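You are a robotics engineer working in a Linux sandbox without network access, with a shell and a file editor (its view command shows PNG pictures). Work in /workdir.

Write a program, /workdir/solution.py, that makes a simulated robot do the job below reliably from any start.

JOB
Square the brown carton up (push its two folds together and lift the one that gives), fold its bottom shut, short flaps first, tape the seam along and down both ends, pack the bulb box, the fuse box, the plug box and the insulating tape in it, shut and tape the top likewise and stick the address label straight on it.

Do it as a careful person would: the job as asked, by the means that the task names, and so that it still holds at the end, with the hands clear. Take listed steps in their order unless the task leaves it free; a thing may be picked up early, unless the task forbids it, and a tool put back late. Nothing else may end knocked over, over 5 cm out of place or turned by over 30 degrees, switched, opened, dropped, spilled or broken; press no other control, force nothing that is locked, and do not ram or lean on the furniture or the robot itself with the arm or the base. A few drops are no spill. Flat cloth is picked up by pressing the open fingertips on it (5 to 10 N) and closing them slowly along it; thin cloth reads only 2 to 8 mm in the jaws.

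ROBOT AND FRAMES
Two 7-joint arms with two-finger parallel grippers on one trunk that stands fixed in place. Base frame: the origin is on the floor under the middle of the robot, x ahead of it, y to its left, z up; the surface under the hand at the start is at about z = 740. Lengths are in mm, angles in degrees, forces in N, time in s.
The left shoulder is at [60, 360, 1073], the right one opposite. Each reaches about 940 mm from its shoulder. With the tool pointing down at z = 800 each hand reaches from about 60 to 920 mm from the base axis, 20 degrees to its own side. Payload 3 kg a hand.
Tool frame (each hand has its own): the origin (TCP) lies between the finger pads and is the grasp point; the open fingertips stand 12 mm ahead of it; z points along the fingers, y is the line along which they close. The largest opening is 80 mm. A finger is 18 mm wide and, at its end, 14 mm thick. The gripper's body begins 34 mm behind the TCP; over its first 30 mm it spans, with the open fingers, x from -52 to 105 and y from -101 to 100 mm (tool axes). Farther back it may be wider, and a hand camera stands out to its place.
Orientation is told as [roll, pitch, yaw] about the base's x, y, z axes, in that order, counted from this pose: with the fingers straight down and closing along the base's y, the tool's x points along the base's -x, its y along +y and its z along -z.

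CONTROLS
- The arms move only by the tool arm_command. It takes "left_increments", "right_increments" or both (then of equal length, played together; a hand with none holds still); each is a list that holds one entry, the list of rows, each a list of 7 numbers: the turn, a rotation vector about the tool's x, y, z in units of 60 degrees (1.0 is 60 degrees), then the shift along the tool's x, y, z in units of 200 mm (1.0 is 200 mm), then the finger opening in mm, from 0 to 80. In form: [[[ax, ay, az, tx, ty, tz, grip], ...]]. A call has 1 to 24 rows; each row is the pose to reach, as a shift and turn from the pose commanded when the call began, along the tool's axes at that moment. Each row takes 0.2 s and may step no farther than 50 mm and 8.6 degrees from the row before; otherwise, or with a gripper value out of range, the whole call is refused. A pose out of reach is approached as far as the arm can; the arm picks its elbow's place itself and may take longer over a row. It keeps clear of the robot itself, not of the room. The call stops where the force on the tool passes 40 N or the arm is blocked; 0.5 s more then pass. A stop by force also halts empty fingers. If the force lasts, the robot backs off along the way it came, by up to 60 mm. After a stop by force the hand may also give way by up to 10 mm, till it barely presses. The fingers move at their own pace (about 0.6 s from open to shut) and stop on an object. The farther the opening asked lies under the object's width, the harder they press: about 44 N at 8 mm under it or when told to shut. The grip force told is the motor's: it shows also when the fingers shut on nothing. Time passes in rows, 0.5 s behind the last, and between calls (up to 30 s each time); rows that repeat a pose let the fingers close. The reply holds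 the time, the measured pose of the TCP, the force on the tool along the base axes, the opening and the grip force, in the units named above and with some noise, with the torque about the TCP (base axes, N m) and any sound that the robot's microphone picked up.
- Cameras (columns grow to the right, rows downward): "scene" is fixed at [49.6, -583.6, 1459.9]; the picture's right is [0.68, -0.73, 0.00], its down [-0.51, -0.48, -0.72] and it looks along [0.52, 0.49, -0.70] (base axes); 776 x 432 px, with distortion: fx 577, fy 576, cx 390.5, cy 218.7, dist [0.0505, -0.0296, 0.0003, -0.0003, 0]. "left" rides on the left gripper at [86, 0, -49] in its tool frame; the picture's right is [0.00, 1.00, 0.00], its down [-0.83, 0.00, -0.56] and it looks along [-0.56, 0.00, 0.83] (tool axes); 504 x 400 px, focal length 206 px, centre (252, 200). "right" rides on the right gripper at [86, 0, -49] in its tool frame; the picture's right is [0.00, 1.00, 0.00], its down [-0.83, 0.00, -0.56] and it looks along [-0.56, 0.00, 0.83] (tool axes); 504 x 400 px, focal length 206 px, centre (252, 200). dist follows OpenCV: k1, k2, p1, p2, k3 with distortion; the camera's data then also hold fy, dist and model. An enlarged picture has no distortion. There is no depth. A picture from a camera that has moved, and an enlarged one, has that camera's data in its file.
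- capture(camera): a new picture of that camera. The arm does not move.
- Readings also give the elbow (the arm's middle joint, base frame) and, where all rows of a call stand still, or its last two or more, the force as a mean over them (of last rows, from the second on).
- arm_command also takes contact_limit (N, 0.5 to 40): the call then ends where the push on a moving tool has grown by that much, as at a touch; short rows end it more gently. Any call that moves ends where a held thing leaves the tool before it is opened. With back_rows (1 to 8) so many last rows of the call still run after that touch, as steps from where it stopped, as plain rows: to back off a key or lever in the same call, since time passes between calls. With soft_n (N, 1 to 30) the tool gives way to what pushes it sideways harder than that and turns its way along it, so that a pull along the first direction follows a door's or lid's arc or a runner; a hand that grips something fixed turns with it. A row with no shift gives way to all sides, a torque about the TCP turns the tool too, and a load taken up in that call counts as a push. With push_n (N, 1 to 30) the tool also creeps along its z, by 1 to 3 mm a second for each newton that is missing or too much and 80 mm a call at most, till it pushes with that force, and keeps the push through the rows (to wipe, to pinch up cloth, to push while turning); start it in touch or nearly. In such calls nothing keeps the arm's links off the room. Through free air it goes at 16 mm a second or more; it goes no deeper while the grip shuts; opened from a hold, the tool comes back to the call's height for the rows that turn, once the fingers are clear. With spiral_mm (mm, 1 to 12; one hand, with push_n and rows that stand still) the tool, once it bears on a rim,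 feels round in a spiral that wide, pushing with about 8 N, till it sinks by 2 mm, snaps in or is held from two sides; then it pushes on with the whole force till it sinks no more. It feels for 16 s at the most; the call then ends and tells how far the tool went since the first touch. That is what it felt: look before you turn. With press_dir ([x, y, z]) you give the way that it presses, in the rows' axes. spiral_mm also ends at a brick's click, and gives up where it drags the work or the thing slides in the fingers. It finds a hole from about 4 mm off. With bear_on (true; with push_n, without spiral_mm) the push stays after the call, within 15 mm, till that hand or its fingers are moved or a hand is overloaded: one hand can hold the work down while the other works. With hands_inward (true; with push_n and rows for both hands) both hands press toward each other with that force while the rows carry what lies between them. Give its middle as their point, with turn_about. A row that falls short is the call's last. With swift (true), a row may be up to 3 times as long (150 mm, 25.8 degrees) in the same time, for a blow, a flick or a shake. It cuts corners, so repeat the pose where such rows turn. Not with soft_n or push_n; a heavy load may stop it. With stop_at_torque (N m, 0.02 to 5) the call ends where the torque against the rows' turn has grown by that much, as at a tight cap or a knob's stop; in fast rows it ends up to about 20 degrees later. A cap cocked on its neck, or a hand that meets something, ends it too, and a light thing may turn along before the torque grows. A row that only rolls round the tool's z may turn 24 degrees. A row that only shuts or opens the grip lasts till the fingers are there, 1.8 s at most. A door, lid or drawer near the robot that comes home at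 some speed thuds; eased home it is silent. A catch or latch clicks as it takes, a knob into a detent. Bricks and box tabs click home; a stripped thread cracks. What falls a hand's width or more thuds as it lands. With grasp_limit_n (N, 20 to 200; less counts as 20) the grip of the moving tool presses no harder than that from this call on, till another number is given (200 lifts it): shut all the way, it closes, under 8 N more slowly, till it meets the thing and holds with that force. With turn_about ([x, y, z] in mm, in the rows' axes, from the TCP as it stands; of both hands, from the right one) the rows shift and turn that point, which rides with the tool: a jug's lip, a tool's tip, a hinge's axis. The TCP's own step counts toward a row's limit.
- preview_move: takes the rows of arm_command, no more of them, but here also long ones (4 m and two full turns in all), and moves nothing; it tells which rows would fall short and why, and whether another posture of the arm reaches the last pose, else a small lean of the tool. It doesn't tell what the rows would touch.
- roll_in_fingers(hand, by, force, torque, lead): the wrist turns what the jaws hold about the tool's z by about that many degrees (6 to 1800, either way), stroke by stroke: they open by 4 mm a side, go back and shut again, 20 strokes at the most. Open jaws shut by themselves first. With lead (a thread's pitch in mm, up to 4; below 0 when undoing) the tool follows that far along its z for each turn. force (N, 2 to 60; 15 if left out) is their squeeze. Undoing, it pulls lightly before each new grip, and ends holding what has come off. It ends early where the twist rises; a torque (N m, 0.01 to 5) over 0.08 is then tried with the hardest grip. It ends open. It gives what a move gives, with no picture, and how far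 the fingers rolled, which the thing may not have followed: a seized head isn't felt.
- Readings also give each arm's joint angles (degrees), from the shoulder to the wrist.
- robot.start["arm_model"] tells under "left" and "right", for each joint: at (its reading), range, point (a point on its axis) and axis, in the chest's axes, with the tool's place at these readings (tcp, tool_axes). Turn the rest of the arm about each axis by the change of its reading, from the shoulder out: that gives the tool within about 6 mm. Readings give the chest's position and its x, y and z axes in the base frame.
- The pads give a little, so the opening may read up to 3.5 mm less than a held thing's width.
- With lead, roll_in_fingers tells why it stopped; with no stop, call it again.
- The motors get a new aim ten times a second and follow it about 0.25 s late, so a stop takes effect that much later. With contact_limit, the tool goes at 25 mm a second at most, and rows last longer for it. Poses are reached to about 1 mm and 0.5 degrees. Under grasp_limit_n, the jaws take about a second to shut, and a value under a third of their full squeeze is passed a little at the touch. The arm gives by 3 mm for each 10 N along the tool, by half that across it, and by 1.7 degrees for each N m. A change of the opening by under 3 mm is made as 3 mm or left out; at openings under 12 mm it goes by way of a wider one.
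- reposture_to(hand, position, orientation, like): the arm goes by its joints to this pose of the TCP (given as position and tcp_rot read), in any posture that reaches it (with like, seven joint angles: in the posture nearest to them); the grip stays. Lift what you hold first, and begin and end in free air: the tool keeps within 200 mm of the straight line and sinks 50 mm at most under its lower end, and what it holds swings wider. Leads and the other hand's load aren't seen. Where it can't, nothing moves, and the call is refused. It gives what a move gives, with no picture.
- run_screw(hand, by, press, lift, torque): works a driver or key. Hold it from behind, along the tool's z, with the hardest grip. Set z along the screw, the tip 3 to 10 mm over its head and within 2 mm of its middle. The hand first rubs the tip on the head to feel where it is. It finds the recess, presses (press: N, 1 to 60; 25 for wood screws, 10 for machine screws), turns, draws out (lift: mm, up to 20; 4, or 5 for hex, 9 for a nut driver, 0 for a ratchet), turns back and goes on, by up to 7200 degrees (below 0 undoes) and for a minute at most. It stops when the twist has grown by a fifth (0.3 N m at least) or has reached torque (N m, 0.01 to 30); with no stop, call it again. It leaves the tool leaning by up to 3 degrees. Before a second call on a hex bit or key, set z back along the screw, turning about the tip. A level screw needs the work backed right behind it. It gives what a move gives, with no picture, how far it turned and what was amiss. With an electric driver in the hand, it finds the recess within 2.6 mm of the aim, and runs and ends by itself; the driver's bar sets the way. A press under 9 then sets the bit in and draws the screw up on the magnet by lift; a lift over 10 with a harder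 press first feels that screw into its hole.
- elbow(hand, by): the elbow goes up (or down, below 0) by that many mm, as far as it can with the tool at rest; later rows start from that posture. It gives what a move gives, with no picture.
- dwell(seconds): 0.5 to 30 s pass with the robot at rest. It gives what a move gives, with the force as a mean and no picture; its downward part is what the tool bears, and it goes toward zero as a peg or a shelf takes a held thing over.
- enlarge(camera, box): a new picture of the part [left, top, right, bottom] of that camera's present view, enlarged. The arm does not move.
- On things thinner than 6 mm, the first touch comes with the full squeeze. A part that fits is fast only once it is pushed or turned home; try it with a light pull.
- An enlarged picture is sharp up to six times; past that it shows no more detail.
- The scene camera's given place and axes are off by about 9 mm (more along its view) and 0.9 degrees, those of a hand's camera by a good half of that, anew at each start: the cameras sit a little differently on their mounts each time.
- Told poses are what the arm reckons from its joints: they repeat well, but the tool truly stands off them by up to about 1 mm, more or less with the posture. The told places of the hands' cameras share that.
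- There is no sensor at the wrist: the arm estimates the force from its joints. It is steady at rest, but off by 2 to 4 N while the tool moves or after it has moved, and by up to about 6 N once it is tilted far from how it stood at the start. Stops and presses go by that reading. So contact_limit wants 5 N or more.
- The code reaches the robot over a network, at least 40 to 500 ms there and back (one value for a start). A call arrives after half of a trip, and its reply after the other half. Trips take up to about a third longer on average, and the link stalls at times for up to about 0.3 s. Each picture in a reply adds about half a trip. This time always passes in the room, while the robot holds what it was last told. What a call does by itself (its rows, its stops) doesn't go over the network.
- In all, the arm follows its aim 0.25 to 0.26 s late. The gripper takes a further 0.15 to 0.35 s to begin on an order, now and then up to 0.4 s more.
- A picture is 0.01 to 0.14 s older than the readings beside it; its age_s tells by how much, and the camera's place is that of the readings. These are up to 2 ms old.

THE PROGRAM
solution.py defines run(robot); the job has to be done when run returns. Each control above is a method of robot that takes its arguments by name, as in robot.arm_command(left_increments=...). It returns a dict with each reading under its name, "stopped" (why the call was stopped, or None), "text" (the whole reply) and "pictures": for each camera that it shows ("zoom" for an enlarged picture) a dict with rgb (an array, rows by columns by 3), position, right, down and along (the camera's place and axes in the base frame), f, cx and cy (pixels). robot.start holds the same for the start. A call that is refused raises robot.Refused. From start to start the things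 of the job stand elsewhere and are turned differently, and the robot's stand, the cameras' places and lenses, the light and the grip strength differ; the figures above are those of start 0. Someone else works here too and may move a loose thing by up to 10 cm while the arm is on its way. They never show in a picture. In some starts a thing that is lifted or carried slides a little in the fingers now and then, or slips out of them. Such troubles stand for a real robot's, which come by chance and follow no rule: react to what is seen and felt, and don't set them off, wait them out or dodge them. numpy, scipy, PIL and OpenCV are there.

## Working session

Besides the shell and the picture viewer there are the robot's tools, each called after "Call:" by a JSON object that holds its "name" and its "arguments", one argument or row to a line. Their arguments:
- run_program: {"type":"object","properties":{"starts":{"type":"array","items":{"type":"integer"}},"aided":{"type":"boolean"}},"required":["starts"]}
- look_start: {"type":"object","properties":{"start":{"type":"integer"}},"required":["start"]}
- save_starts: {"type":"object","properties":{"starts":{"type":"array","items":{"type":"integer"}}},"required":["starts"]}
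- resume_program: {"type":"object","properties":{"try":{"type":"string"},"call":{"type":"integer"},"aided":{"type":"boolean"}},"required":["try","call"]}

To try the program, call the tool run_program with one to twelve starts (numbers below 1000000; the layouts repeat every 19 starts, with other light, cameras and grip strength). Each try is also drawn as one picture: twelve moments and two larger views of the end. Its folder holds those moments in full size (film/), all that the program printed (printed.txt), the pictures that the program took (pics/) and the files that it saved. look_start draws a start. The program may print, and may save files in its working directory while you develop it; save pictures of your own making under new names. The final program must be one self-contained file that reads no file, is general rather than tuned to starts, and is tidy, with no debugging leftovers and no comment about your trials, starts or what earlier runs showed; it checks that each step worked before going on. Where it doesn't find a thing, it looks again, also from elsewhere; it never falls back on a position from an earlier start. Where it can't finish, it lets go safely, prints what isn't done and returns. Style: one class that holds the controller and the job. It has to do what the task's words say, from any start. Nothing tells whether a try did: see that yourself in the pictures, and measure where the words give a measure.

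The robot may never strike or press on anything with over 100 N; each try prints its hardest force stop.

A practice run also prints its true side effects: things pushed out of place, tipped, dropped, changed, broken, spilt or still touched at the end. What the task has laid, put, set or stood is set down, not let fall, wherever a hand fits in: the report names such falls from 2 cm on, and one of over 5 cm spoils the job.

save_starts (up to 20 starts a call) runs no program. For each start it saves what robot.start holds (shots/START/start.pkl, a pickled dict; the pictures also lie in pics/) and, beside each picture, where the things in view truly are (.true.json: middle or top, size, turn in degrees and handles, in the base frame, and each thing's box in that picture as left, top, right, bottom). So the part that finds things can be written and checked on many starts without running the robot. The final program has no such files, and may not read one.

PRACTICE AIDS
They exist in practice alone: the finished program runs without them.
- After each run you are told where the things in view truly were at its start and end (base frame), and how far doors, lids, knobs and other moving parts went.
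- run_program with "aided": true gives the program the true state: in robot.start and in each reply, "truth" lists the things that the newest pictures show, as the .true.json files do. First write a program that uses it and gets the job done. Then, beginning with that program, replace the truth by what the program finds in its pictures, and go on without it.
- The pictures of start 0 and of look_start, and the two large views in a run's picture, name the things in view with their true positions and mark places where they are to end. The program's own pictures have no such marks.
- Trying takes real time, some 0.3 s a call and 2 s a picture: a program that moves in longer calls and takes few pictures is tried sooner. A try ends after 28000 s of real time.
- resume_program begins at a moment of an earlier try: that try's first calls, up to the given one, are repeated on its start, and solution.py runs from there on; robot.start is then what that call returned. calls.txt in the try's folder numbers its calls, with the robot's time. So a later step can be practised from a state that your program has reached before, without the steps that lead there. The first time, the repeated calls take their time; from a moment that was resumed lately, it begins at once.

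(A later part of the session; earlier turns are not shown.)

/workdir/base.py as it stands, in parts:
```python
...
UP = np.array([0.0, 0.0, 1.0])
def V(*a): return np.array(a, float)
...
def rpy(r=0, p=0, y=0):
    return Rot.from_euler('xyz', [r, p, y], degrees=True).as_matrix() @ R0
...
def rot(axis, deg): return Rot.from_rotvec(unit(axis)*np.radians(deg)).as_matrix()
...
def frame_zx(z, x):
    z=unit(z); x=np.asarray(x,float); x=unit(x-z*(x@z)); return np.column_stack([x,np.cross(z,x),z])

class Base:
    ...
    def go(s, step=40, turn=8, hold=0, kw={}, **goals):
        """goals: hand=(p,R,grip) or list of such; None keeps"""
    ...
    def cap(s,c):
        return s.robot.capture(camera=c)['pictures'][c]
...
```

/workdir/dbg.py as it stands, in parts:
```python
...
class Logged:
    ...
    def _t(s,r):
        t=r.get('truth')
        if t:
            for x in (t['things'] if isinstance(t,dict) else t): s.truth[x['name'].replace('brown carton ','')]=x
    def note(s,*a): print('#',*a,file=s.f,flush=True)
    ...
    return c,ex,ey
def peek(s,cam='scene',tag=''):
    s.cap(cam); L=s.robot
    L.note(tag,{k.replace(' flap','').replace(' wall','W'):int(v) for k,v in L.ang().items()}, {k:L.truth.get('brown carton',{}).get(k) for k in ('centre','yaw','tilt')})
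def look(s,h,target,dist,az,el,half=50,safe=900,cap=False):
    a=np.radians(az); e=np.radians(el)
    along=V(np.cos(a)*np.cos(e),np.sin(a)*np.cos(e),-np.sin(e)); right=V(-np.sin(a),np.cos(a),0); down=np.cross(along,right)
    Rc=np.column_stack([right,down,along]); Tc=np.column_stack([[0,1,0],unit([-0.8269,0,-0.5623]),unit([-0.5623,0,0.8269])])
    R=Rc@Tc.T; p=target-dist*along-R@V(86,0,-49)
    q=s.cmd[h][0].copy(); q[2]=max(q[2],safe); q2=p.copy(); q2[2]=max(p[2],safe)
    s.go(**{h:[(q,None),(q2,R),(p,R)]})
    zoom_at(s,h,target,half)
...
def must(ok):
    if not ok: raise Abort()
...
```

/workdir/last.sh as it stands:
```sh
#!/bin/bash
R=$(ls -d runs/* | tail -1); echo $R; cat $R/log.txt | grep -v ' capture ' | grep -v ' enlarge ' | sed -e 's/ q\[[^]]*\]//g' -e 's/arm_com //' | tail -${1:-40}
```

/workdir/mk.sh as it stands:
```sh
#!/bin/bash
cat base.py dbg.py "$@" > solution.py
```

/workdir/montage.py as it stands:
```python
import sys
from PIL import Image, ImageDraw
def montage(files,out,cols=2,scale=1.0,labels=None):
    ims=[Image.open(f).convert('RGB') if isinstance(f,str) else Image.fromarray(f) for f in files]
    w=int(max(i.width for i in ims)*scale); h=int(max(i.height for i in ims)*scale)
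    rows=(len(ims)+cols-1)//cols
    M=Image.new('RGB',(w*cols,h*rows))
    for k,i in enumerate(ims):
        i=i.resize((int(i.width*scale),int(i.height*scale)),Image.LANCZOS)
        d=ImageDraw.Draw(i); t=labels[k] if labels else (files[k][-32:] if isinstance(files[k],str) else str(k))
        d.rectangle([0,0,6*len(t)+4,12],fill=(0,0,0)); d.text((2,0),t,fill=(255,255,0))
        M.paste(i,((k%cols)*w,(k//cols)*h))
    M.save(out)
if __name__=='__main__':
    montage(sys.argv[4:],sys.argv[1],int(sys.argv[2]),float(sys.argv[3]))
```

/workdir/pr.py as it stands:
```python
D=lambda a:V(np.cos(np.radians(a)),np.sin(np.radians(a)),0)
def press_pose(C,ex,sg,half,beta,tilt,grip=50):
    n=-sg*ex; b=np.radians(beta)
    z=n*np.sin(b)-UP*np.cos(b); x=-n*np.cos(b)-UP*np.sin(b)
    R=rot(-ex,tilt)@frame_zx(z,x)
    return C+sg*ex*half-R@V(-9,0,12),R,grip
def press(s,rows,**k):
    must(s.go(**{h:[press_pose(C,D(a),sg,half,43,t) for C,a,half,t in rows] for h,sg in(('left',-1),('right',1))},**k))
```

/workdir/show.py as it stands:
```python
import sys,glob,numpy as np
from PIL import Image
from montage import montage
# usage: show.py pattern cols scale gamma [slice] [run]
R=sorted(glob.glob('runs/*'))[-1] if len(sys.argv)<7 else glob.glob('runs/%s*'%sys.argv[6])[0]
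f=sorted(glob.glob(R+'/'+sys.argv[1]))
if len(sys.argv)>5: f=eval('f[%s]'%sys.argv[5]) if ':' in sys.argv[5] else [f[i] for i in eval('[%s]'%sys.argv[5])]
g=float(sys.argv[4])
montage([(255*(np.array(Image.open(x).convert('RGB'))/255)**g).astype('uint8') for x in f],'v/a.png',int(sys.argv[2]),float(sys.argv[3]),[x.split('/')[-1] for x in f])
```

Call:
{"name": "resume_program", "arguments": {
  "try": "runs/014_start15",
  "call": 42,
  "aided": true
}}

```text
start 15: the program ran to its end; ended at 123 s after 22 calls; force stops 3, the hardest at 48 N; side effects: none; picture: runs/020_start15/film.png
truly, at the start (base frame, mm): brown carton middle [427.0, -180.0, 742.0], turned -83.0 degrees; bulb box middle [330.0, 7.0, 760.0], turned -36.0 degrees; brown carton inside top [383.0, -186.0, 818.0], turned -83.0 degrees; fuse box middle [395.0, 105.0, 752.0], turned -99.0 degrees; plug box middle [560.0, 116.0, 760.0], turned -168.0 degrees; insulating tape middle [430.0, 17.0, 749.0], turned 88.0 degrees; address label middle [575.0, -6.0, 815.0], turned -111.0 degrees; label feeder middle [599.0, -15.0, 777.0], turned -111.0 degrees; brown carton back top flap middle [533.0, -319.0, 751.0], turned to 0.0 degrees (shut 90.0, open 0.0); brown carton back wall middle [445.0, -329.0, 751.0], turned to 178.0 degrees (shut 90.0, open 0.0); box file middle [813.0, 65.0, 890.0], turned -88.0 degrees; brown carton right top flap middle [533.0, -354.0, 744.0], turned to -0.0 degrees (shut 90.0, open 0.0); brown carton right wall middle [449.0, -364.0, 744.0], turned to 2.0 degrees (shut 90.0, open 0.0); brown carton back bottom flap middle [356.0, -340.0, 751.0], turned to 0.0 degrees (shut 90.0, open 0.0); brown carton right bottom flap middle [364.0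, -374.0, 744.0], turned to -0.0 degrees (shut 90.0, open 0.0); brown carton front top flap middle [515.0, -170.0, 742.0], turned to 0.0 degrees (shut 90.0, open 0.0)
truly, at the end (base frame, mm): brown carton middle [416.0, -297.0, 742.0], turned -75.0 degrees; bulb box middle [330.0, 7.0, 760.0], turned -36.0 degrees; fuse box middle [395.0, 105.0, 752.0], turned -99.0 degrees; plug box middle [560.0, 116.0, 760.0], turned -168.0 degrees; insulating tape middle [430.0, 17.0, 749.0], turned 88.0 degrees; address label middle [575.0, -6.0, 815.0], turned -111.0 degrees; brown carton back wall middle [416.0, -296.0, 895.0], turned to 89.6 degrees (shut 90.0, open 0.0); brown carton back top flap middle [502.0, -273.0, 895.0], turned to 1.4 degrees (shut 90.0, open 0.0); brown carton right wall middle [445.0, -404.0, 819.0], turned to 90.4 degrees (shut 90.0, open 0.0); brown carton left wall middle [387.0, -188.0, 819.0], turned to 90.4 degrees (shut 90.0, open 0.0); brown carton left top flap middle [469.0, -166.0, 819.0], turned to -1.3 degrees (shut 90.0, open 0.0); brown carton right top flap middle [527.0, -382.0, 819.0], turned to 1.4 degrees (shut 90.0, open 0.0); brown carton back bottom flap middle [330.0, -319.0, 895.0], turned to 0.1 degrees (shut 90.0, open 0.0); brown carton right bottom flap middle [363.0, -426.0, 819.0], turned to -0.0 degrees (shut 90.0, open 0.0); brown carton left bottom flap middle [305.0, -210.0, 819.0], turned to 0.0 degrees (shut 90.0, open 0.0); red tape gun middle [517.0, -577.0, 769.0], turned 11.0 degrees
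truly, parts that move: brown carton back top flap turns from 90 (shut) to 0 (open) degrees: 0 at the start, 0 to 1.4 on the way, 1.4 at the end; brown carton back wall turns from 90 (shut) to 0 (open) degrees: 178 at the start, 80.8 to 178 on the way, 89.6 at the end; brown carton right top flap turns from 90 (shut) to 0 (open) degrees: -0 at the start, -0 to 2.2 on the way, 1.4 at the end; brown carton right wall turns from 90 (shut) to 0 (open) degrees: 2 at the start, 2 to 99.2 on the way, 90.4 at the end; brown carton back bottom flap turns from 90 (shut) to 0 (open) degrees: 0 at the start, 0 to 0.1 on the way, 0.1 at the end; brown carton right bottom flap turns from 90 (shut) to 0 (open) degrees: -0 at the start, -0 to -0 on the way, -0 at the end; brown carton front top flap turns from 90 (shut) to 0 (open) degrees: 0 at the start, 0 to 1.7 on the way, 1.2 at the end; brown carton left wall turns from 90 (shut) to 0 (open) degrees: 80.3 at the start, 80.3 to 99.2 on the way, 90.4 at the end
```

```bash
cd /workdir && ./last.sh 40 | cut -c1-330
```

```text
runs/020_start15
1 t99.1   |l [413.4 -142.9 1007.8] [14.0 -42.4 -94.5] F[0.6 0.9 1.2] T[0.04 -0.05 0.01] w49.7 g0 |r [440.7 -450.5 1007.5] [-13.9 -42.3 104.6] F[-0.5 -0.6 1.3] T[-0.19 0.09 -0.08] w49.9 g0 >>stops so far: 3, the hardest at 48 N
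2 t101.1   |l [414.6 -158.7 837.3] [13.7 -42.4 -94.3] F[1.3 1.2 1.8] T[0.23 -0.01 -0.02] w49.7 g0 |r [439.2 -433.7 836.8] [-13.9 -42.4 104.7] F[-0.9 -0.1 0.5] T[-0.04 0.17 -0.12] w49.9 g0 >>stops so far: 3, the hardest at 48 N
3 t103.1   |l [415.3 -168.6 837.2] [13.7 -42.4 -94.3] F[0.5 2.5 0.5] T[0.08 0.01 0.02] w49.7 g0 |r [438.6 -424.3 837.7] [-13.8 -42.3 104.6] F[-0.7 -2.1 1.2] T[-0.11 0.05 -0.22] w49.9 g0 >>stops so far: 3, the hardest at 48 N
4 t104.6   |l [415.6 -168.9 836.9] [13.7 -42.2 -94.3] F[-0.2 6.5 0.3] T[0.09 -0.02 -0.01] w49.7 g0 |r [438.6 -424.5 838.2] [-13.8 -42.2 104.5] F[-0.8 -6.3 0.6] T[-0.06 -0.05 -0.23] w49.9 g0 >>stops so far: 3, the hardest at 48 N
5 t106.0   |l [416.1 -169.0 836.9] [13.6 -42.2 -94.2] F[-0.6 9.4 0.3] T[0.16 -0.03 0.0] w49.7 g0 |r [438.2 -424.4 837.9] [-13.8 -42.1 104.5] F[0.6 -9.4 0.4] T[0.0 0.04 -0.1] w49.9 g0 >>stops so far: 3, the hardest at 48 N
#  {'backW': 88, 'back top': 1, 'rightW': 91, 'right top': 1, 'leftW': 91, 'left top': -1, 'back bottom': 0, 'right bottom': 0, 'left bottom': 0, 'front bottom': 0, 'front top': 1} {'centre': [442.0, -297.0, 742.0], 'yaw': -85.0, 'tilt': 0}
7 t107.2   |l [416.8 -169.2 857.2] [13.6 -42.2 -94.2] F[-0.2 9.1 -1.1] T[0.14 -0.1 -0.09] w49.7 g0 |r [438.2 -424.5 858.4] [-13.9 -42.1 104.5] F[0.5 -10.1 -0.7] T[0.09 0.16 -0.06] w49.9 g0 >>stops so far: 3, the hardest at 48 N
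#  {'backW': 89, 'back top': 1, 'rightW': 90, 'right top': 1, 'leftW': 90, 'left top': -1, 'back bottom': 0, 'right bottom': 0, 'left bottom': 0, 'front bottom': 0, 'front top': 1} {'centre': [442.0, -297.0, 742.0], 'yaw': -85.0, 'tilt': 0}
9 t109.8   |l [412.0 -164.4 927.2] [-37.9 -36.2 -55.0] F[0.0 8.1 -2.1] T[0.04 0.03 0.02] w49.9 g0 |r [455.8 -415.1 927.3] [38.2 -35.9 74.7] F[1.1 -7.5 -1.2] T[-0.2 -0.06 -0.23] w50.2 g0 >>stops so far: 3, the hardest at 48 N
#  {'backW': 88, 'back top': 1, 'rightW': 91, 'right top': 1, 'leftW': 91, 'left top': -1, 'back bottom': 0, 'right bottom': 0, 'left bottom': 0, 'front bottom': 0, 'front top': 1} {'centre': [412.0, -297.0, 765.0], 'yaw': -81.0, 'tilt': 11}
11 t112.9   |l [410.8 -165.2 905.4] [-82.5 -6.7 -32.6] F[-1.1 11.4 0.4] T[0.55 -0.09 -0.1] w49.9 g0 |r [476.3 -412.3 906.3] [82.1 -6.4 62.3] F[1.0 -8.3 -1.2] T[-0.33 0.06 -0.11] w49.9 g0 >>stops so far: 3, the hardest at 48 N
#  {'backW': 89, 'back top': 1, 'rightW': 91, 'right top': 1, 'leftW': 91, 'left top': -1, 'back bottom': 0, 'right bottom': 0, 'left bottom': 0, 'front bottom': 0, 'front top': 1} {'centre': [416.0, -299.0, 742.0], 'yaw': -75.0, 'tilt': 0}
13 t115.3   |l [410.7 -166.1 884.2] [-82.5 -6.7 -32.7] F[-1.8 11.2 1.3] T[0.6 -0.21 -0.14] w49.9 g1 |r [476.5 -413.3 884.5] [82.2 -6.3 62.3] F[2.4 -9.6 -1.4] T[-0.36 0.07 -0.08] w49.9 g0 >>stops so far: 3, the hardest at 48 N
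#  {'backW': 89, 'back top': 1, 'rightW': 90, 'right top': 1, 'leftW': 90, 'left top': -1, 'back bottom': 0, 'right bottom': 0, 'left bottom': 0, 'front bottom': 0, 'front top': 1} {'centre': [416.0, -298.0, 742.0], 'yaw': -75.0, 'tilt': 0}
15 t116.9   |l [410.8 -165.7 879.2] [-82.5 -6.7 -32.6] F[-1.8 11.1 1.2] T[0.56 -0.09 -0.13] w49.9 g0 |r [476.3 -412.9 879.7] [82.2 -6.3 62.3] F[2.1 -9.4 0.7] T[-0.49 -0.2 -0.14] w50.2 g0 >>stops so far: 3, the hardest at 48 N
#  {'backW': 89, 'back top': 1, 'rightW': 90, 'right top': 1, 'leftW': 90, 'left top': -1, 'back bottom': 0, 'right bottom': 0, 'left bottom': 0, 'front bottom': 0, 'front top': 1} {'centre': [416.0, -297.0, 742.0], 'yaw': -75.0, 'tilt': 0}
17 t119.0   |l [406.3 -154.5 879.7] [-82.8 -7.1 -32.7] F[1.6 0.7 0.2] T[0.22 -0.17 -0.23] w49.7 g0 |r [478.8 -423.4 879.7] [82.6 -6.9 62.3] F[-0.9 0.2 -1.5] T[-0.22 0.15 -0.12] w49.9 g0 >>stops so far: 3, the hardest at 48 N
#  {'backW': 89, 'back top': 1, 'rightW': 90, 'right top': 1, 'leftW': 90, 'left top': -1, 'back bottom': 0, 'right bottom': 0, 'left bottom': 0, 'front bottom': 0, 'front top': 1} {'centre': [416.0, -297.0, 742.0], 'yaw': -75.0, 'tilt': 0}
19 t122.8   |l [394.9 -120.0 1082.7] [-0.1 -43.2 -74.9] F[1.3 0.9 -0.3] T[0.13 -0.03 -0.06] w49.7 g0 |r [485.9 -457.6 1082.7] [0.1 -43.1 105.0] F[-0.7 -0.5 -0.6] T[-0.03 0.0 -0.1] w49.9 g0 >>stops so far: 3, the hardest at 48 N
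#  {'backW': 89, 'back top': 1, 'rightW': 90, 'right top': 1, 'leftW': 90, 'left top': -1, 'back bottom': 0, 'right bottom': 0, 'left bottom': 0, 'front bottom': 0, 'front top': 1} {'centre': [416.0, -297.0, 742.0], 'yaw': -75.0, 'tilt': 0}
```

```bash
cd /workdir && cat > e6.py <<'E'
def main(s,L):
    c=V(427,-180,740); ex=D(-83); ey=np.cross(UP,ex)
    B=c-ex*(113.5+9+2)+UP*13
    Rl=frame_zx(-UP,-ex)
    P=c+ex*190
    must(s.go(left=(B+UP*120-ex*20,Rl,60),right=(P+UP*120,frame_zx(-UP,ex),60)))
    must(s.go(step=20,left=[(B-ex*20,),(B-ex*12,)]))
    for lean,g in ((0,60),(0,60),(4,60),(15,60),(43,60),(0,0)):
        b=np.radians(lean); R=frame_zx(-UP*np.cos(b)-ex*np.sin(b),ex)
        tip=P+UP*13; p=tip-R@V(9 if lean else 0,0,12)
        must(s.go(right=(p+UP*15,R,g),hold=2))
        L.note('lean',lean,g)
        s.go(step=4,right=(p-UP*7,),hold=3)
        s.go(step=2,right=(p-UP*7-ex*12,),hold=2)
        s.go(step=2,right=(p-UP*7-ex*24,),hold=2)
        s.go(step=8,right=(p+UP*15-ex*20,))
        peek(s,'right')
E
./mk.sh pr.py e6.py
```

```text
(no output)
```

Call:
{"name": "run_program", "arguments": {
  "starts": [15],
  "aided": true
}}

```text
start 15: the program ran to its end; ended at 65 s after 38 calls; force stops 0; side effects: none; picture: runs/021_start15/film.png
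truly, at the start (base frame, mm): brown carton middle [427.0, -180.0, 742.0], turned -83.0 degrees; bulb box middle [330.0, 7.0, 760.0], turned -36.0 degrees; brown carton inside top [383.0, -186.0, 818.0], turned -83.0 degrees; fuse box middle [395.0, 105.0, 752.0], turned -99.0 degrees; plug box middle [560.0, 116.0, 760.0], turned -168.0 degrees; insulating tape middle [430.0, 17.0, 749.0], turned 88.0 degrees; address label middle [575.0, -6.0, 815.0], turned -111.0 degrees; label feeder middle [599.0, -15.0, 777.0], turned -111.0 degrees; brown carton back top flap middle [533.0, -319.0, 751.0], turned to 0.0 degrees (shut 90.0, open 0.0); brown carton back wall middle [445.0, -329.0, 751.0], turned to 178.0 degrees (shut 90.0, open 0.0); box file middle [813.0, 65.0, 890.0], turned -88.0 degrees; brown carton right top flap middle [533.0, -354.0, 744.0], turned to -0.0 degrees (shut 90.0, open 0.0); brown carton right wall middle [449.0, -364.0, 744.0], turned to 2.0 degrees (shut 90.0, open 0.0); brown carton back bottom flap middle [356.0, -340.0, 751.0], turned to 0.0 degrees (shut 90.0, open 0.0); brown carton right bottom flap middle [364.0, -374.0, 744.0], turned to -0.0 degrees (shut 90.0, open 0.0); brown carton front top flap middle [515.0, -170.0, 742.0], turned to 0.0 degrees (shut 90.0, open 0.0)
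truly, at the end (base frame, mm): brown carton middle [421.0, -172.0, 746.0], turned -86.0 degrees; bulb box middle [330.0, 7.0, 760.0], turned -36.0 degrees; fuse box middle [395.0, 105.0, 752.0], turned -99.0 degrees; plug box middle [560.0, 116.0, 760.0], turned -168.0 degrees; insulating tape middle [430.0, 17.0, 749.0], turned 88.0 degrees; address label middle [575.0, -6.0, 815.0], turned -112.0 degrees; brown carton right wall middle [435.0, -357.0, 742.0], turned to 2.0 degrees (shut 90.0, open 0.0); brown carton back wall middle [432.0, -322.0, 749.0], turned to 178.0 degrees (shut 90.0, open 0.0); brown carton right top flap middle [519.0, -350.0, 742.0], turned to 0.0 degrees (shut 90.0, open 0.0); brown carton back top flap middle [521.0, -315.0, 749.0], turned to 0.0 degrees (shut 90.0, open 0.0); brown carton left wall middle [419.0, -137.0, 753.0], turned to 2.0 degrees (shut 90.0, open 0.0); brown carton right bottom flap middle [350.0, -362.0, 742.0], turned to 0.0 degrees (shut 90.0, open 0.0); brown carton back bottom flap middle [344.0, -328.0, 749.0], turned to 0.0 degrees (shut 90.0, open 0.0); brown carton left bottom flap middle [334.0, -143.0, 753.0], turned to 0.0 degrees (shut 90.0, open 0.0); brown carton left top flap middle [504.0, -131.0, 753.0], turned to 0.0 degrees (shut 90.0, open 0.0); brown carton front bottom flap middle [333.0, -178.0, 746.0], turned to -0.0 degrees (shut 90.0, open 0.0)
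truly, parts that move: brown carton back top flap turns from 90 (shut) to 0 (open) degrees: 0 at the start, 0 to 0 on the way, 0 at the end; brown carton back wall turns from 90 (shut) to 0 (open) degrees: 178 at the start, 178 to 178 on the way, 178 at the end; brown carton right top flap turns from 90 (shut) to 0 (open) degrees: -0 at the start, -0 to -0 on the way, 0 at the end; brown carton right wall turns from 90 (shut) to 0 (open) degrees: 2 at the start, 2 to 2 on the way, 2 at the end; brown carton back bottom flap turns from 90 (shut) to 0 (open) degrees: 0 at the start, 0 to 0 on the way, 0 at the end; brown carton right bottom flap turns from 90 (shut) to 0 (open) degrees: -0 at the start, -0 to -0 on the way, 0 at the end; brown carton front top flap turns from 90 (shut) to 0 (open) degrees: 0 at the start, 0 to 0 on the way, 0 at the end; brown carton left wall turns from 90 (shut) to 0 (open) degrees: 2 at the start, 2 to 2 on the way, 2 at the end
```

```bash
cd /workdir && ./last.sh 60 | cut -c1-250 | sed -e "s/{'[a-zA-Z ]*W*': [0-9][^}]*}//" -e 's/ T\[[^]]*\]//g'
```

```text
runs/021_start15
1 t3.2   |l [408.6 -37.4 873.3] [0.1 0.3 -83.3] F[1.4 2.0 0.9] w60.1 g0 |r [449.7 -368.7 860.1] [0.1 0.1 97.0] F[0.1 0.6 2.1] w60.1 g0
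2 t5.2   |l [409.5 -45.0 753.3] [0.1 0.2 -83.1] F[1.4 2.3 0.1] w60.1 g0
3 t6.6   |r [449.9 -368.9 779.9] [0.2 0.1 96.9] F[-0.9 -1.5 2.3] w60.1 g0
# lean 0 60
4 t9.1   |r [450.4 -368.6 762.1] [0.0 0.0 97.0] F[-1.0 -2.1 12.6] w59.5 g0
5 t11.3   |r [450.2 -361.0 762.5] [0.0 0.2 96.8] F[0.6 -12.5 13.8] w59.8 g0
6 t13.5   |r [448.6 -348.8 762.8] [0.0 0.2 96.8] F[1.5 -12.4 14.9] w60.1 g0
7 t14.8   |r [447.5 -349.4 779.8] [0.1 0.1 96.9] F[-0.2 -1.0 0.7] w60.1 g0
#   {'centre': [426.0, -176.0, 746.0], 'yaw': -84.0, 'tilt': 2}
9 t16.2   |r [449.4 -368.6 780.0] [0.1 0.1 96.9] F[-1.3 -0.8 0.8] w60.1 g0
# lean 0 60
10 t18.6   |r [449.8 -368.5 762.1] [0.0 -0.1 97.0] F[-3.6 -1.3 14.1] w59.8 g0
11 t20.9   |r [450.1 -360.6 762.5] [-0.1 0.2 96.7] F[-0.5 -11.8 15.9] w59.8 g0
12 t23.1   |r [448.9 -348.5 762.7] [-0.1 0.2 96.8] F[1.0 -12.5 15.0] w60.1 g0
13 t24.3   |r [447.6 -348.4 779.8] [0.1 0.1 97.0] F[-0.9 -0.6 1.0] w60.1 g0
#   {'centre': [425.0, -175.0, 746.0], 'yaw': -84.0, 'tilt': 2}
15 t25.7   |r [448.7 -361.4 780.9] [0.0 -3.7 97.0] F[-1.4 -0.9 1.5] w60.1 g0
# lean 4 60
16 t28.2   |r [449.1 -361.3 762.3] [0.0 -3.5 97.0] F[-4.1 -2.2 11.8] w59.8 g0
17 t30.4   |r [448.8 -351.8 762.9] [-0.1 -3.7 96.8] F[0.6 -10.6 12.1] w60.1 g0
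18 t32.8   |r [448.2 -339.9 762.9] [-0.1 -3.7 96.8] F[1.6 -10.3 11.0] w59.8 g0
19 t34.0   |r [446.4 -341.2 780.9] [0.1 -4.1 96.9] F[-1.2 -0.6 0.5] w60.1 g0
#   {'centre': [423.0, -174.0, 746.0], 'yaw': -85.0, 'tilt': 2}
21 t35.7   |r [448.8 -363.1 781.9] [0.2 -15.0 97.1] F[-1.3 -0.9 1.2] w60.1 g0
# lean 15 60
22 t38.1   |r [449.5 -362.8 763.5] [-0.1 -14.9 97.2] F[-3.5 3.1 13.3] w59.8 g0
23 t40.4   |r [449.4 -355.3 763.8] [-0.1 -14.5 97.0] F[0.1 -9.0 10.9] w59.8 g0
24 t42.8   |r [448.2 -343.1 764.3] [-0.1 -14.5 96.9] F[-0.3 -9.2 11.6] w59.8 g0
25 t44.0   |r [446.9 -343.6 781.3] [0.1 -14.9 97.1] F[-1.5 -0.3 0.2] w60.1 g0
#   {'centre': [423.0, -173.0, 746.0], 'yaw': -85.0, 'tilt': 2}
27 t46.1   |r [450.4 -371.2 783.1] [-0.2 -43.2 97.1] F[1.1 -0.3 0.7] w60.1 g0
# lean 43 60
28 t48.5   |r [450.4 -369.1 764.8] [0.0 -40.6 96.8] F[-2.4 5.8 15.1] w60.1 g0
29 t50.8   |r [450.2 -363.0 764.9] [-0.1 -40.6 96.6] F[-1.7 -8.8 12.9] w60.1 g0
30 t53.0   |r [448.9 -351.9 765.2] [-0.1 -40.8 96.6] F[-2.4 -10.0 12.8] w60.1 g0
31 t54.2   |r [447.7 -349.6 782.7] [-0.1 -43.0 97.0] F[0.1 -1.1 0.9] w60.1 g0
#   {'centre': [422.0, -173.0, 746.0], 'yaw': -86.0, 'tilt': 2}
33 t56.6   |r [449.9 -368.4 779.8] [-0.2 0.0 96.8] F[-1.3 -1.4 1.0] w0.0 g23
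# lean 0 0
34 t59.1   |r [450.2 -368.3 761.9] [-0.2 -0.1 96.8] F[-3.2 -1.8 12.7] w0.0 g23
35 t61.3   |r [449.8 -359.1 762.4] [-0.4 0.1 96.6] F[-1.1 -10.0 10.7] w0.0 g23
36 t63.5   |r [448.5 -348.3 762.7] [-0.2 0.0 96.7] F[0.4 -11.0 15.0] w0.0 g23
37 t64.7   |r [447.0 -348.9 779.8] [0.1 -0.1 97.0] F[0.6 -1.1 1.8] w0.0 g23
#   {'centre': [421.0, -172.0, 746.0], 'yaw': -86.0, 'tilt': 2}
```

```bash
cd /workdir && cat > e6.py <<'E'
def main(s,L):
    c=V(427,-180,740); ex=D(-83); ey=np.cross(UP,ex)
    P=c+ex*120
    must(s.go(right=(P+UP*120,rpy(0,0,0),50)))
    for lean,roll,g in ((25,0,50),(33,0,50),(40,0,50),(47,0,50),(0,10,50),(0,25,0)):
        R=rpy(0,0,0)@rot([0,1,0],-lean)@rot([1,0,0],roll)
        pts=np.array([(a*9,b*(g/2+12),12) for a in(-1,1) for b in(-1,1)])@R.T
        p=P+UP*(11.5-pts[:,2].min())
        must(s.go(right=(p+UP*15,R,g),hold=2))
        L.note('lean',lean,roll,g,p.round(1))
        s.go(step=4,right=(p-UP*7,),hold=3)
        s.go(step=2,right=(p-UP*7-ex*16,),hold=2)
        s.go(step=8,right=(p+UP*15-ex*16,))
    peek(s,'right')
E
./mk.sh pr.py e6.py; python3 -c "
from base import *
print((rpy(0,0,0)@rot([0,1,0],-30)).round(2))"
```

```text
[[-0.87  0.    0.5 ]
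 [ 0.    1.    0.  ]
 [-0.5   0.   -0.87]]
```

Call:
{"name": "run_program", "arguments": {
  "starts": [15],
  "aided": true
}}

```text
start 15: the program ran to its end; ended at 50 s after 26 calls; force stops 2, the hardest at 40 N; side effects: none; picture: runs/022_start15/film.png
truly, at the start (base frame, mm): brown carton middle [427.0, -180.0, 742.0], turned -83.0 degrees; bulb box middle [330.0, 7.0, 760.0], turned -36.0 degrees; brown carton inside top [383.0, -186.0, 818.0], turned -83.0 degrees; fuse box middle [395.0, 105.0, 752.0], turned -99.0 degrees; plug box middle [560.0, 116.0, 760.0], turned -168.0 degrees; insulating tape middle [430.0, 17.0, 749.0], turned 88.0 degrees; address label middle [575.0, -6.0, 815.0], turned -111.0 degrees; label feeder middle [599.0, -15.0, 777.0], turned -111.0 degrees; brown carton back top flap middle [533.0, -319.0, 751.0], turned to 0.0 degrees (shut 90.0, open 0.0); brown carton back wall middle [445.0, -329.0, 751.0], turned to 178.0 degrees (shut 90.0, open 0.0); box file middle [813.0, 65.0, 890.0], turned -88.0 degrees; brown carton right top flap middle [533.0, -354.0, 744.0], turned to -0.0 degrees (shut 90.0, open 0.0); brown carton right wall middle [449.0, -364.0, 744.0], turned to 2.0 degrees (shut 90.0, open 0.0); brown carton back bottom flap middle [356.0, -340.0, 751.0], turned to 0.0 degrees (shut 90.0, open 0.0); brown carton right bottom flap middle [364.0, -374.0, 744.0], turned to -0.0 degrees (shut 90.0, open 0.0); brown carton front top flap middle [515.0, -170.0, 742.0], turned to 0.0 degrees (shut 90.0, open 0.0)
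truly, at the end (base frame, mm): brown carton middle [416.0, -163.0, 746.0], turned -88.0 degrees; bulb box middle [330.0, 7.0, 760.0], turned -36.0 degrees; brown carton inside top [371.0, -168.0, 822.0], turned -88.0 degrees; fuse box middle [395.0, 105.0, 752.0], turned -99.0 degrees; plug box middle [560.0, 116.0, 760.0], turned -168.0 degrees; insulating tape middle [430.0, 17.0, 749.0], turned 88.0 degrees; address label middle [576.0, -3.0, 815.0], turned -113.0 degrees; brown carton back wall middle [422.0, -313.0, 750.0], turned to 178.0 degrees (shut 90.0, open 0.0); brown carton right wall middle [423.0, -349.0, 742.0], turned to 2.0 degrees (shut 90.0, open 0.0); brown carton back top flap middle [510.0, -310.0, 750.0], turned to 0.0 degrees (shut 90.0, open 0.0); brown carton right top flap middle [508.0, -345.0, 742.0], turned to 0.0 degrees (shut 90.0, open 0.0); brown carton back bottom flap middle [333.0, -317.0, 749.0], turned to 0.4 degrees (shut 90.0, open 0.0); brown carton right bottom flap middle [338.0, -352.0, 742.0], turned to 0.0 degrees (shut 90.0, open 0.0); brown carton front top flap middle [504.0, -160.0, 746.0], turned to 1.1 degrees (shut 90.0, open 0.0); brown carton left wall middle [414.0, -129.0, 753.0], turned to 2.0 degrees (shut 90.0, open 0.0); brown carton front bottom flap middle [327.0, -167.0, 746.0], turned to 0.2 degrees (shut 90.0, open 0.0)
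truly, parts that move: brown carton back top flap turns from 90 (shut) to 0 (open) degrees: 0 at the start, 0 to 0 on the way, 0 at the end; brown carton back wall turns from 90 (shut) to 0 (open) degrees: 178 at the start, 178 to 178 on the way, 178 at the end; brown carton right top flap turns from 90 (shut) to 0 (open) degrees: -0 at the start, -0 to -0 on the way, 0 at the end; brown carton right wall turns from 90 (shut) to 0 (open) degrees: 2 at the start, 2 to 2 on the way, 2 at the end; brown carton back bottom flap turns from 90 (shut) to 0 (open) degrees: 0 at the start, 0 to 0.6 on the way, 0.4 at the end; brown carton right bottom flap turns from 90 (shut) to 0 (open) degrees: -0 at the start, -0.1 to -0 on the way, 0 at the end; brown carton front top flap turns from 90 (shut) to 0 (open) degrees: 0 at the start, 0 to 1.2 on the way, 1.1 at the end; brown carton front bottom flap turns from 90 (shut) to 0 (open) degrees: 0 at the start, 0 to 0.2 on the way, 0.2 at the end
```

```bash
cd /workdir && ./last.sh 60 | cut -c1-250 | sed -e "s/{'[a-zA-Z ]*W*': [0-9][^}]*}//" 
```

```text
runs/022_start15
1 t1.6   |r [441.1 -298.9 860.1] [0.0 0.0 0.1] F[-0.7 0.3 3.3] T[0.06 -0.04 -0.12] w49.9 g0
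2 t6.0   |r [441.4 -299.2 780.5] [-0.1 -24.9 0.1] F[-2.0 -1.0 2.4] T[0.14 0.07 -0.07] w49.9 g0
# lean 25 0 50 [ 441.6 -299.1  766.2]
3 t8.5   |r [441.7 -299.0 767.1] [0.3 -24.9 -0.1] F[1.4 -1.0 28.3] T[0.42 0.32 0.17] w49.9 g0
4 t11.1   |r [438.8 -292.2 767.2] [-0.4 -25.2 -0.6] F[0.5 -19.8 24.8] T[0.32 0.17 -0.06] w48.4 g0
5 t12.3   |r [439.6 -283.2 780.6] [-0.1 -25.0 0.0] F[-2.4 -0.7 1.9] T[0.11 -0.04 -0.16] w49.9 g0
6 t13.8   |r [441.8 -299.0 781.2] [0.2 -32.8 -0.1] F[-1.0 -0.6 2.2] T[0.2 0.23 -0.02] w49.9 g0
# lean 33 0 50 [ 441.6 -299.1  766.5]
7 t16.2   |r [441.1 -299.7 767.1] [1.0 -33.1 -0.7] F[0.0 -0.7 29.9] T[0.6 0.07 0.03] w49.9 g0
8 t18.8   |r [437.9 -293.0 767.5] [-0.3 -33.2 -0.7] F[-0.8 -20.0 27.4] T[0.47 0.15 -0.1] w48.1 g0
9 t20.0   |r [439.2 -283.3 781.2] [-0.1 -33.0 0.0] F[-0.2 -1.9 2.4] T[0.27 0.22 -0.09] w49.9 g0
10 t21.3   |r [441.3 -299.3 781.6] [-0.1 -39.7 -0.1] F[-0.7 -1.6 1.4] T[0.18 0.04 -0.05] w49.9 g0
# lean 40 0 50 [ 441.6 -299.1  766.5]
11 t23.7   |r [441.9 -299.4 767.4] [0.8 -36.7 -0.8] F[6.1 1.2 33.0] T[0.43 2.38 0.01] w50.2 g1
12 t25.9  stopped in row 8 (right hand): the force on the tool passed its limit at 40 N (the readings are from after the stop); the commanded pose is now the measured one |r [437.0 -294.4 768.3] [-0.3 -35.8 0.6] F[-1.1 -2.3 6.8] T[0.23 0.44 0.05] w49
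13 t27.1   |r [440.4 -283.9 781.2] [-0.3 -36.8 0.2] F[-1.4 -0.3 2.1] T[0.09 0.2 -0.15] w49.9 g0 >>stops so far: 1, the hardest at 40 N
14 t28.8   |r [441.6 -299.3 785.3] [0.4 -45.9 -1.4] F[-3.1 2.4 12.8] T[0.13 1.32 -0.54] w49.9 g0 >>stops so far: 1, the hardest at 40 N
# lean 47 0 50 [ 441.6 -299.1  766.3]
15 t29.9   |r [441.9 -299.4 784.0] [0.0 -45.4 -1.2] F[-1.4 1.8 17.4] T[0.28 1.68 -0.37] w49.9 g0 >>right hand out of reach, approached as far as the arm can: row 2 (row 2: joint 2, 5 at its end (1 is at the shoulder); short by 5.0 mm and 1.0 degrees)
16 t32.4  stopped in row 10 (right hand): the force on the tool passed its limit at 40 N (the readings are from after the stop); the commanded pose is now the measured one |r [441.2 -296.9 778.9] [-1.3 -41.8 0.4] F[-2.4 -1.8 7.1] T[0.29 0.92 0.07] w4
17 t33.4   |r [439.4 -283.4 780.4] [-1.5 -42.4 0.8] F[-1.9 -3.2 5.6] T[0.27 0.53 0.1] w49.9 g0 >>stops so far: 2, the hardest at 40 N
18 t35.6   |r [442.1 -298.4 783.2] [-10.1 -0.9 -0.2] F[0.3 -0.2 2.0] T[0.01 0.23 -0.18] w49.9 g0 >>stops so far: 2, the hardest at 40 N
# lean 0 10 50 [ 441.6 -299.1  769.7]
19 t38.1   |r [441.8 -298.5 769.0] [-8.9 -1.1 -0.1] F[-3.9 -0.5 25.3] T[0.86 0.13 0.02] w49.4 g0 >>stops so far: 2, the hardest at 40 N
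20 t40.7   |r [440.6 -292.4 769.2] [-10.0 -1.3 -0.4] F[-2.7 -23.0 25.7] T[0.54 0.01 -0.01] w46.0 g0 >>stops so far: 2, the hardest at 40 N
21 t42.0   |r [439.9 -282.9 782.5] [-10.1 -1.1 -0.1] F[-1.2 0.4 1.6] T[-0.04 -0.06 -0.12] w49.9 g0 >>stops so far: 2, the hardest at 40 N
22 t43.4   |r [442.6 -298.3 780.9] [-24.8 -1.0 0.0] F[0.2 0.7 0.8] T[0.14 0.08 -0.18] w0.0 g25 >>stops so far: 2, the hardest at 40 N
# lean 0 25 0 [ 441.6 -299.1  767.4]
23 t45.8   |r [442.0 -298.8 766.4] [-24.7 -1.2 0.0] F[-5.8 -0.6 23.8] T[0.27 0.08 0.0] w0.0 g26 >>stops so far: 2, the hardest at 40 N
24 t48.6   |r [440.3 -292.7 766.1] [-26.0 -1.4 -0.5] F[-2.0 -24.6 24.3] T[-0.03 0.16 -0.17] w0.0 g26 >>stops so far: 2, the hardest at 40 N
25 t49.8   |r [440.0 -283.0 780.5] [-25.0 -1.2 -0.1] F[0.5 -1.5 2.4] T[0.22 0.17 -0.33] w0.0 g26 >>stops so far: 2, the hardest at 40 N
#   {'centre': [416.0, -163.0, 746.0], 'yaw': -88.0, 'tilt': 2}
```

```bash
cd /workdir && python3 - <<'E'
s=open('dbg.py').read()
s=s.replace("s.truth[x['name'].replace('brown carton ','')]=x","s.truth[x['name'].replace('brown carton ','')]=dict(x,n=s.n)")
a=s.index("def peek"); b=s.index("def look")
s=s[:a]+'''def peek(s,cam='scene',tag=''):
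    s.cap(cam); L=s.robot; T={k:v for k,v in L.truth.items() if v['n']==L.n}
    sh=lambda k:''.join(w[0] for w in k.split()[:2])
    c=T.get('brown carton'); w=[(sh(k),v['centre']) for k,v in T.items() if k.endswith('wall')][:2]
    L.note(tag,' '.join(f"{sh(k)}{v['now']:.0f}" for k,v in sorted(T.items()) if 'now' in v), (c['centre'],c['yaw'],c['tilt']) if c else '',w)
'''+s[b:]
open('dbg.py','w').write(s)
s=open('pr.py').read()
s=s.replace("def press(s,rows,**k):","def press(s,rows,beta=43,**k):").replace("half,43,t","half,beta,t")
open('pr.py','w').write(s)
E
sed -i "s/| tail/| sed -e 's\/ >>stops so far: [0-9]*, the hardest at [0-9]* N\/\/' -e 's\/; the commanded pose.*got\/\/' | tail/" last.sh
cat > e3.py <<'E'
def main(s,L):
    C=V(440,-297,850); H=110.5
    for beta in (43,48,54,60):
        press(s,[(C+UP*(100 if beta==43 else 0),-85,130,10)],beta)
        press(s,[(C,-85,124,10)],beta,step=25)
        press(s,[(C,-85,H,10)],beta,step=3,hold=3)
        press(s,[(C+UP*20,-85,H,10)],beta,step=5,hold=2); peek(s,'right',beta)
        press(s,[(C,-85,H,10)],beta,step=5)
        press(s,[(C,-85,124,10)],beta,step=5)
E
./mk.sh pr.py e3.py
```

```text
(no output)
```

Call:
{"name": "resume_program", "arguments": {
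  "try": "runs/014_start15",
  "call": 42,
  "aided": true
}}

```text
start 15: the program ran to its end; ended at 135 s after 28 calls; force stops 0; side effects: none; picture: runs/023_start15/film.png
truly, at the start (base frame, mm): brown carton middle [427.0, -180.0, 742.0], turned -83.0 degrees; bulb box middle [330.0, 7.0, 760.0], turned -36.0 degrees; brown carton inside top [383.0, -186.0, 818.0], turned -83.0 degrees; fuse box middle [395.0, 105.0, 752.0], turned -99.0 degrees; plug box middle [560.0, 116.0, 760.0], turned -168.0 degrees; insulating tape middle [430.0, 17.0, 749.0], turned 88.0 degrees; address label middle [575.0, -6.0, 815.0], turned -111.0 degrees; label feeder middle [599.0, -15.0, 777.0], turned -111.0 degrees; brown carton back top flap middle [533.0, -319.0, 751.0], turned to 0.0 degrees (shut 90.0, open 0.0); brown carton back wall middle [445.0, -329.0, 751.0], turned to 178.0 degrees (shut 90.0, open 0.0); box file middle [813.0, 65.0, 890.0], turned -88.0 degrees; brown carton right top flap middle [533.0, -354.0, 744.0], turned to -0.0 degrees (shut 90.0, open 0.0); brown carton right wall middle [449.0, -364.0, 744.0], turned to 2.0 degrees (shut 90.0, open 0.0); brown carton back bottom flap middle [356.0, -340.0, 751.0], turned to 0.0 degrees (shut 90.0, open 0.0); brown carton right bottom flap middle [364.0, -374.0, 744.0], turned to -0.0 degrees (shut 90.0, open 0.0); brown carton front top flap middle [515.0, -170.0, 742.0], turned to 0.0 degrees (shut 90.0, open 0.0)
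truly, at the end (base frame, mm): brown carton middle [442.0, -296.0, 742.0], turned -85.0 degrees; bulb box middle [330.0, 7.0, 760.0], turned -36.0 degrees; fuse box middle [395.0, 105.0, 752.0], turned -99.0 degrees; brown carton left wall middle [433.0, -185.0, 819.0], turned to 89.5 degrees (shut 90.0, open 0.0); brown carton right wall middle [452.0, -408.0, 819.0], turned to 89.5 degrees (shut 90.0, open 0.0); brown carton right bottom flap middle [367.0, -415.0, 818.0], turned to -0.0 degrees (shut 90.0, open 0.0); brown carton left bottom flap middle [348.0, -192.0, 819.0], turned to 0.0 degrees (shut 90.0, open 0.0); brown carton left top flap middle [517.0, -177.0, 819.0], turned to -1.4 degrees (shut 90.0, open 0.0); brown carton right top flap middle [537.0, -399.0, 818.0], turned to 1.5 degrees (shut 90.0, open 0.0); brown carton back wall middle [443.0, -297.0, 895.0], turned to 90.5 degrees (shut 90.0, open 0.0); brown carton back bottom flap middle [354.0, -304.0, 895.0], turned to 0.1 degrees (shut 90.0, open 0.0); brown carton back top flap middle [531.0, -289.0, 895.0], turned to 1.4 degrees (shut 90.0, open 0.0); red tape gun middle [517.0, -577.0, 769.0], turned 11.0 degrees; brown carton front bottom flap middle [354.0, -303.0, 742.0], turned to 0.2 degrees (shut 90.0, open 0.0); brown carton front top flap middle [531.0, -288.0, 743.0], turned to 1.2 degrees (shut 90.0, open 0.0); twine spool middle [788.0, -575.0, 779.0], turned 90.0 degrees
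truly, parts that move: brown carton back top flap turns from 90 (shut) to 0 (open) degrees: 0 at the start, 0 to 1.4 on the way, 1.4 at the end; brown carton back wall turns from 90 (shut) to 0 (open) degrees: 178 at the start, 87.4 to 178 on the way, 90.5 at the end; brown carton right top flap turns from 90 (shut) to 0 (open) degrees: -0 at the start, -0 to 1.5 on the way, 1.5 at the end; brown carton right wall turns from 90 (shut) to 0 (open) degrees: 2 at the start, 2 to 92.6 on the way, 89.5 at the end; brown carton back bottom flap turns from 90 (shut) to 0 (open) degrees: 0 at the start, 0 to 0.1 on the way, 0.1 at the end; brown carton right bottom flap turns from 90 (shut) to 0 (open) degrees: -0 at the start, -0 to -0 on the way, -0 at the end; brown carton front top flap turns from 90 (shut) to 0 (open) degrees: 0 at the start, 0 to 1.2 on the way, 1.2 at the end; brown carton left wall turns from 90 (shut) to 0 (open) degrees: 92.6 at the start, 89.5 to 92.6 on the way, 89.5 at the end
```

```bash
cd /workdir && ./last.sh 40 | cut -c1-300 | sed -e 's/ w[0-9.]* g[0-9]*//g' | awk 'NR%7==4||NR%7==5||NR%7==6||/reach/'
```

```text
3 t104.4   |l [430.4 -169.0 852.2] [-13.4 -42.2 -76.0] F[0.0 11.3 0.0] T[-0.12 0.02 -0.06] |r [453.0 -424.4 853.4] [13.5 -42.1 85.9] F[0.3 -9.0 -0.1] T[-0.07 -0.03 -0.06] >>stops so far: 3, the hardest at 48 N
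4 t106.2   |l [429.9 -169.1 872.3] [-13.4 -42.2 -76.0] F[0.1 9.4 -1.1] T[-0.04 0.0 -0.15] |r [452.2 -424.4 873.5] [13.5 -42.1 85.8] F[0.5 -9.1 0.4] T[-0.17 0.08 0.06] >>stops so far: 3, the hardest at 48 N
# 43 bb0 bt1 bw89 lb0 lt-1 lw91 rb-0 rt2 rw91 ([442.0, -298.0, 742.0], -85.0, 0) [('bw', [442.0, -296.0, 895.0]), ('rw', [452.0, -409.0, 819.0])]
10 t113.0   |l [430.7 -168.8 851.0] [-14.6 -47.0 -74.2] F[0.5 10.9 -0.2] T[-0.01 -0.04 -0.08] |r [451.8 -424.7 852.4] [14.8 -47.0 84.0] F[-0.4 -9.6 0.8] T[-0.25 0.02 -0.17] >>stops so far: 3, the hardest at 48 N
11 t114.8   |l [429.3 -169.1 871.3] [-14.6 -47.0 -74.2] F[0.8 9.4 -1.9] T[0.02 -0.12 -0.21] |r [451.9 -424.9 871.8] [14.8 -47.0 84.0] F[0.7 -9.5 -1.4] T[0.03 0.13 -0.13] >>stops so far: 3, the hardest at 48 N
# 48 bb0 bt1 bw90 lb0 lt-1 lw90 rb-0 rt2 rw90 ([442.0, -298.0, 742.0], -85.0, 0) [('bw', [442.0, -296.0, 895.0]), ('rw', [452.0, -408.0, 819.0])]
17 t121.7   |l [430.7 -168.8 849.4] [-16.5 -52.7 -71.8] F[-0.1 11.5 0.2] T[-0.1 -0.27 -0.18] |r [452.4 -424.8 850.7] [16.7 -52.7 81.4] F[0.4 -10.1 -0.7] T[-0.02 0.13 -0.03] >>stops so far: 3, the hardest at 48 N
18 t123.6   |l [429.6 -169.1 869.4] [-16.5 -52.6 -71.7] F[0.9 9.9 -1.5] T[-0.06 -0.08 -0.24] |r [451.6 -425.0 870.8] [16.8 -52.7 81.3] F[0.2 -8.5 -1.6] T[0.1 0.14 -0.05] >>stops so far: 3, the hardest at 48 N
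# 54 bb0 bt1 bw90 lb0 lt-1 lw90 rb-0 rt2 rw90 ([442.0, -296.0, 742.0], -85.0, 0) [('bw', [442.0, -297.0, 895.0]), ('rw', [452.0, -408.0, 819.0])]
24 t130.3   |l [430.3 -169.0 847.6] [-19.2 -58.7 -68.5] F[0.9 11.6 1.4] T[0.14 -0.04 -0.2] |r [451.5 -424.9 848.5] [19.0 -58.5 78.6] F[-0.1 -10.2 -0.1] T[-0.07 -0.03 -0.13] >>stops so far: 3, the hardest at 48 N
25 t132.2   |l [429.9 -169.1 867.5] [-19.2 -58.7 -68.5] F[1.1 10.9 0.2] T[0.07 -0.02 -0.27] |r [451.6 -424.5 869.4] [19.0 -58.5 78.6] F[0.0 -10.1 -0.4] T[-0.14 0.03 -0.23] >>stops so far: 3, the hardest at 48 N
# 60 bb0 bt1 bw90 lb0 lt-1 lw90 rb-0 rt2 rw90 ([442.0, -296.0, 742.0], -85.0, 0) [('bw', [442.0, -296.0, 895.0]), ('rw', [452.0, -408.0, 819.0])]
```

```bash
cd /workdir && ./last.sh 40 | cut -c1-200 | sed -e 's/ w[0-9.]* g[0-9]*//g' -e 's/>>.*//' | tail -9; grep -c . runs/023*/log.txt; python3 show.py 'pics/*right.png' 2 1 0.7 0,3
```

```text
20 t125.2   |l [429.6 -168.9 849.8] [-16.5 -52.7 -71.7] F[1.1 10.4 1.2] T[0.15 0.01 -0.2] |r [451.8 -424.7 851.1] [16.8 -52.7 81.3] F[-0.2 -10.3 0.2] T[-0.09 0.01 0.17] 
21 t126.4   |l [428.2 -158.8 850.0] [-16.4 -52.8 -71.7] F[1.5 1.3 1.3] T[0.24 0.0 -0.24] |r [452.0 -434.1 849.6] [16.9 -52.9 81.2] F[-0.9 0.7 -0.4] T[-0.12 0.06 -0.07] 
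22 t127.3   |l [426.4 -152.5 848.5] [-19.1 -58.8 -68.6] F[0.9 2.1 0.0] T[0.17 -0.18 -0.13] |r [452.5 -440.3 848.4] [19.2 -58.7 78.6] F[0.0 -2.0 -0.4] T[0.0 0.19 -0.11] 
23 t128.1   |l [428.0 -159.1 848.5] [-19.2 -58.8 -68.5] F[1.7 3.7 0.2] T[0.03 -0.07 -0.18] |r [452.5 -434.5 848.6] [19.1 -58.7 78.6] F[-0.8 -1.0 -0.2] T[-0.09 0.04 -0.19] 
24 t130.3   |l [430.3 -169.0 847.6] [-19.2 -58.7 -68.5] F[0.9 11.6 1.4] T[0.14 -0.04 -0.2] |r [451.5 -424.9 848.5] [19.0 -58.5 78.6] F[-0.1 -10.2 -0.1] T[-0.07 -0.03 -0.13] 
25 t132.2   |l [429.9 -169.1 867.5] [-19.2 -58.7 -68.5] F[1.1 10.9 0.2] T[0.07 -0.02 -0.27] |r [451.6 -424.5 869.4] [19.0 -58.5 78.6] F[0.0 -10.1 -0.4] T[-0.14 0.03 -0.23] 
# 60 bb0 bt1 bw90 lb0 lt-1 lw90 rb-0 rt2 rw90 ([442.0, -296.0, 742.0], -85.0, 0) [('bw', [442.0, -296.0, 895.0]), ('rw', [452.0, -408.0, 819.0])]
27 t133.8   |l [429.6 -169.0 848.4] [-19.2 -58.8 -68.5] F[0.7 9.8 1.6] T[0.26 -0.17 -0.1] |r [451.8 -424.8 849.0] [19.0 -58.5 78.6] F[-1.4 -9.8 1.5] T[-0.31 -0.02 -0.07] 
28 t135.0   |l [428.2 -158.9 848.3] [-19.2 -58.8 -68.6] F[1.5 -0.5 0.1] T[0.1 -0.15 -0.08] |r [451.9 -434.5 848.3] [19.2 -58.7 78.6] F[-1.0 0.0 -0.7] T[-0.11 0.05 -0.16] 
32
```

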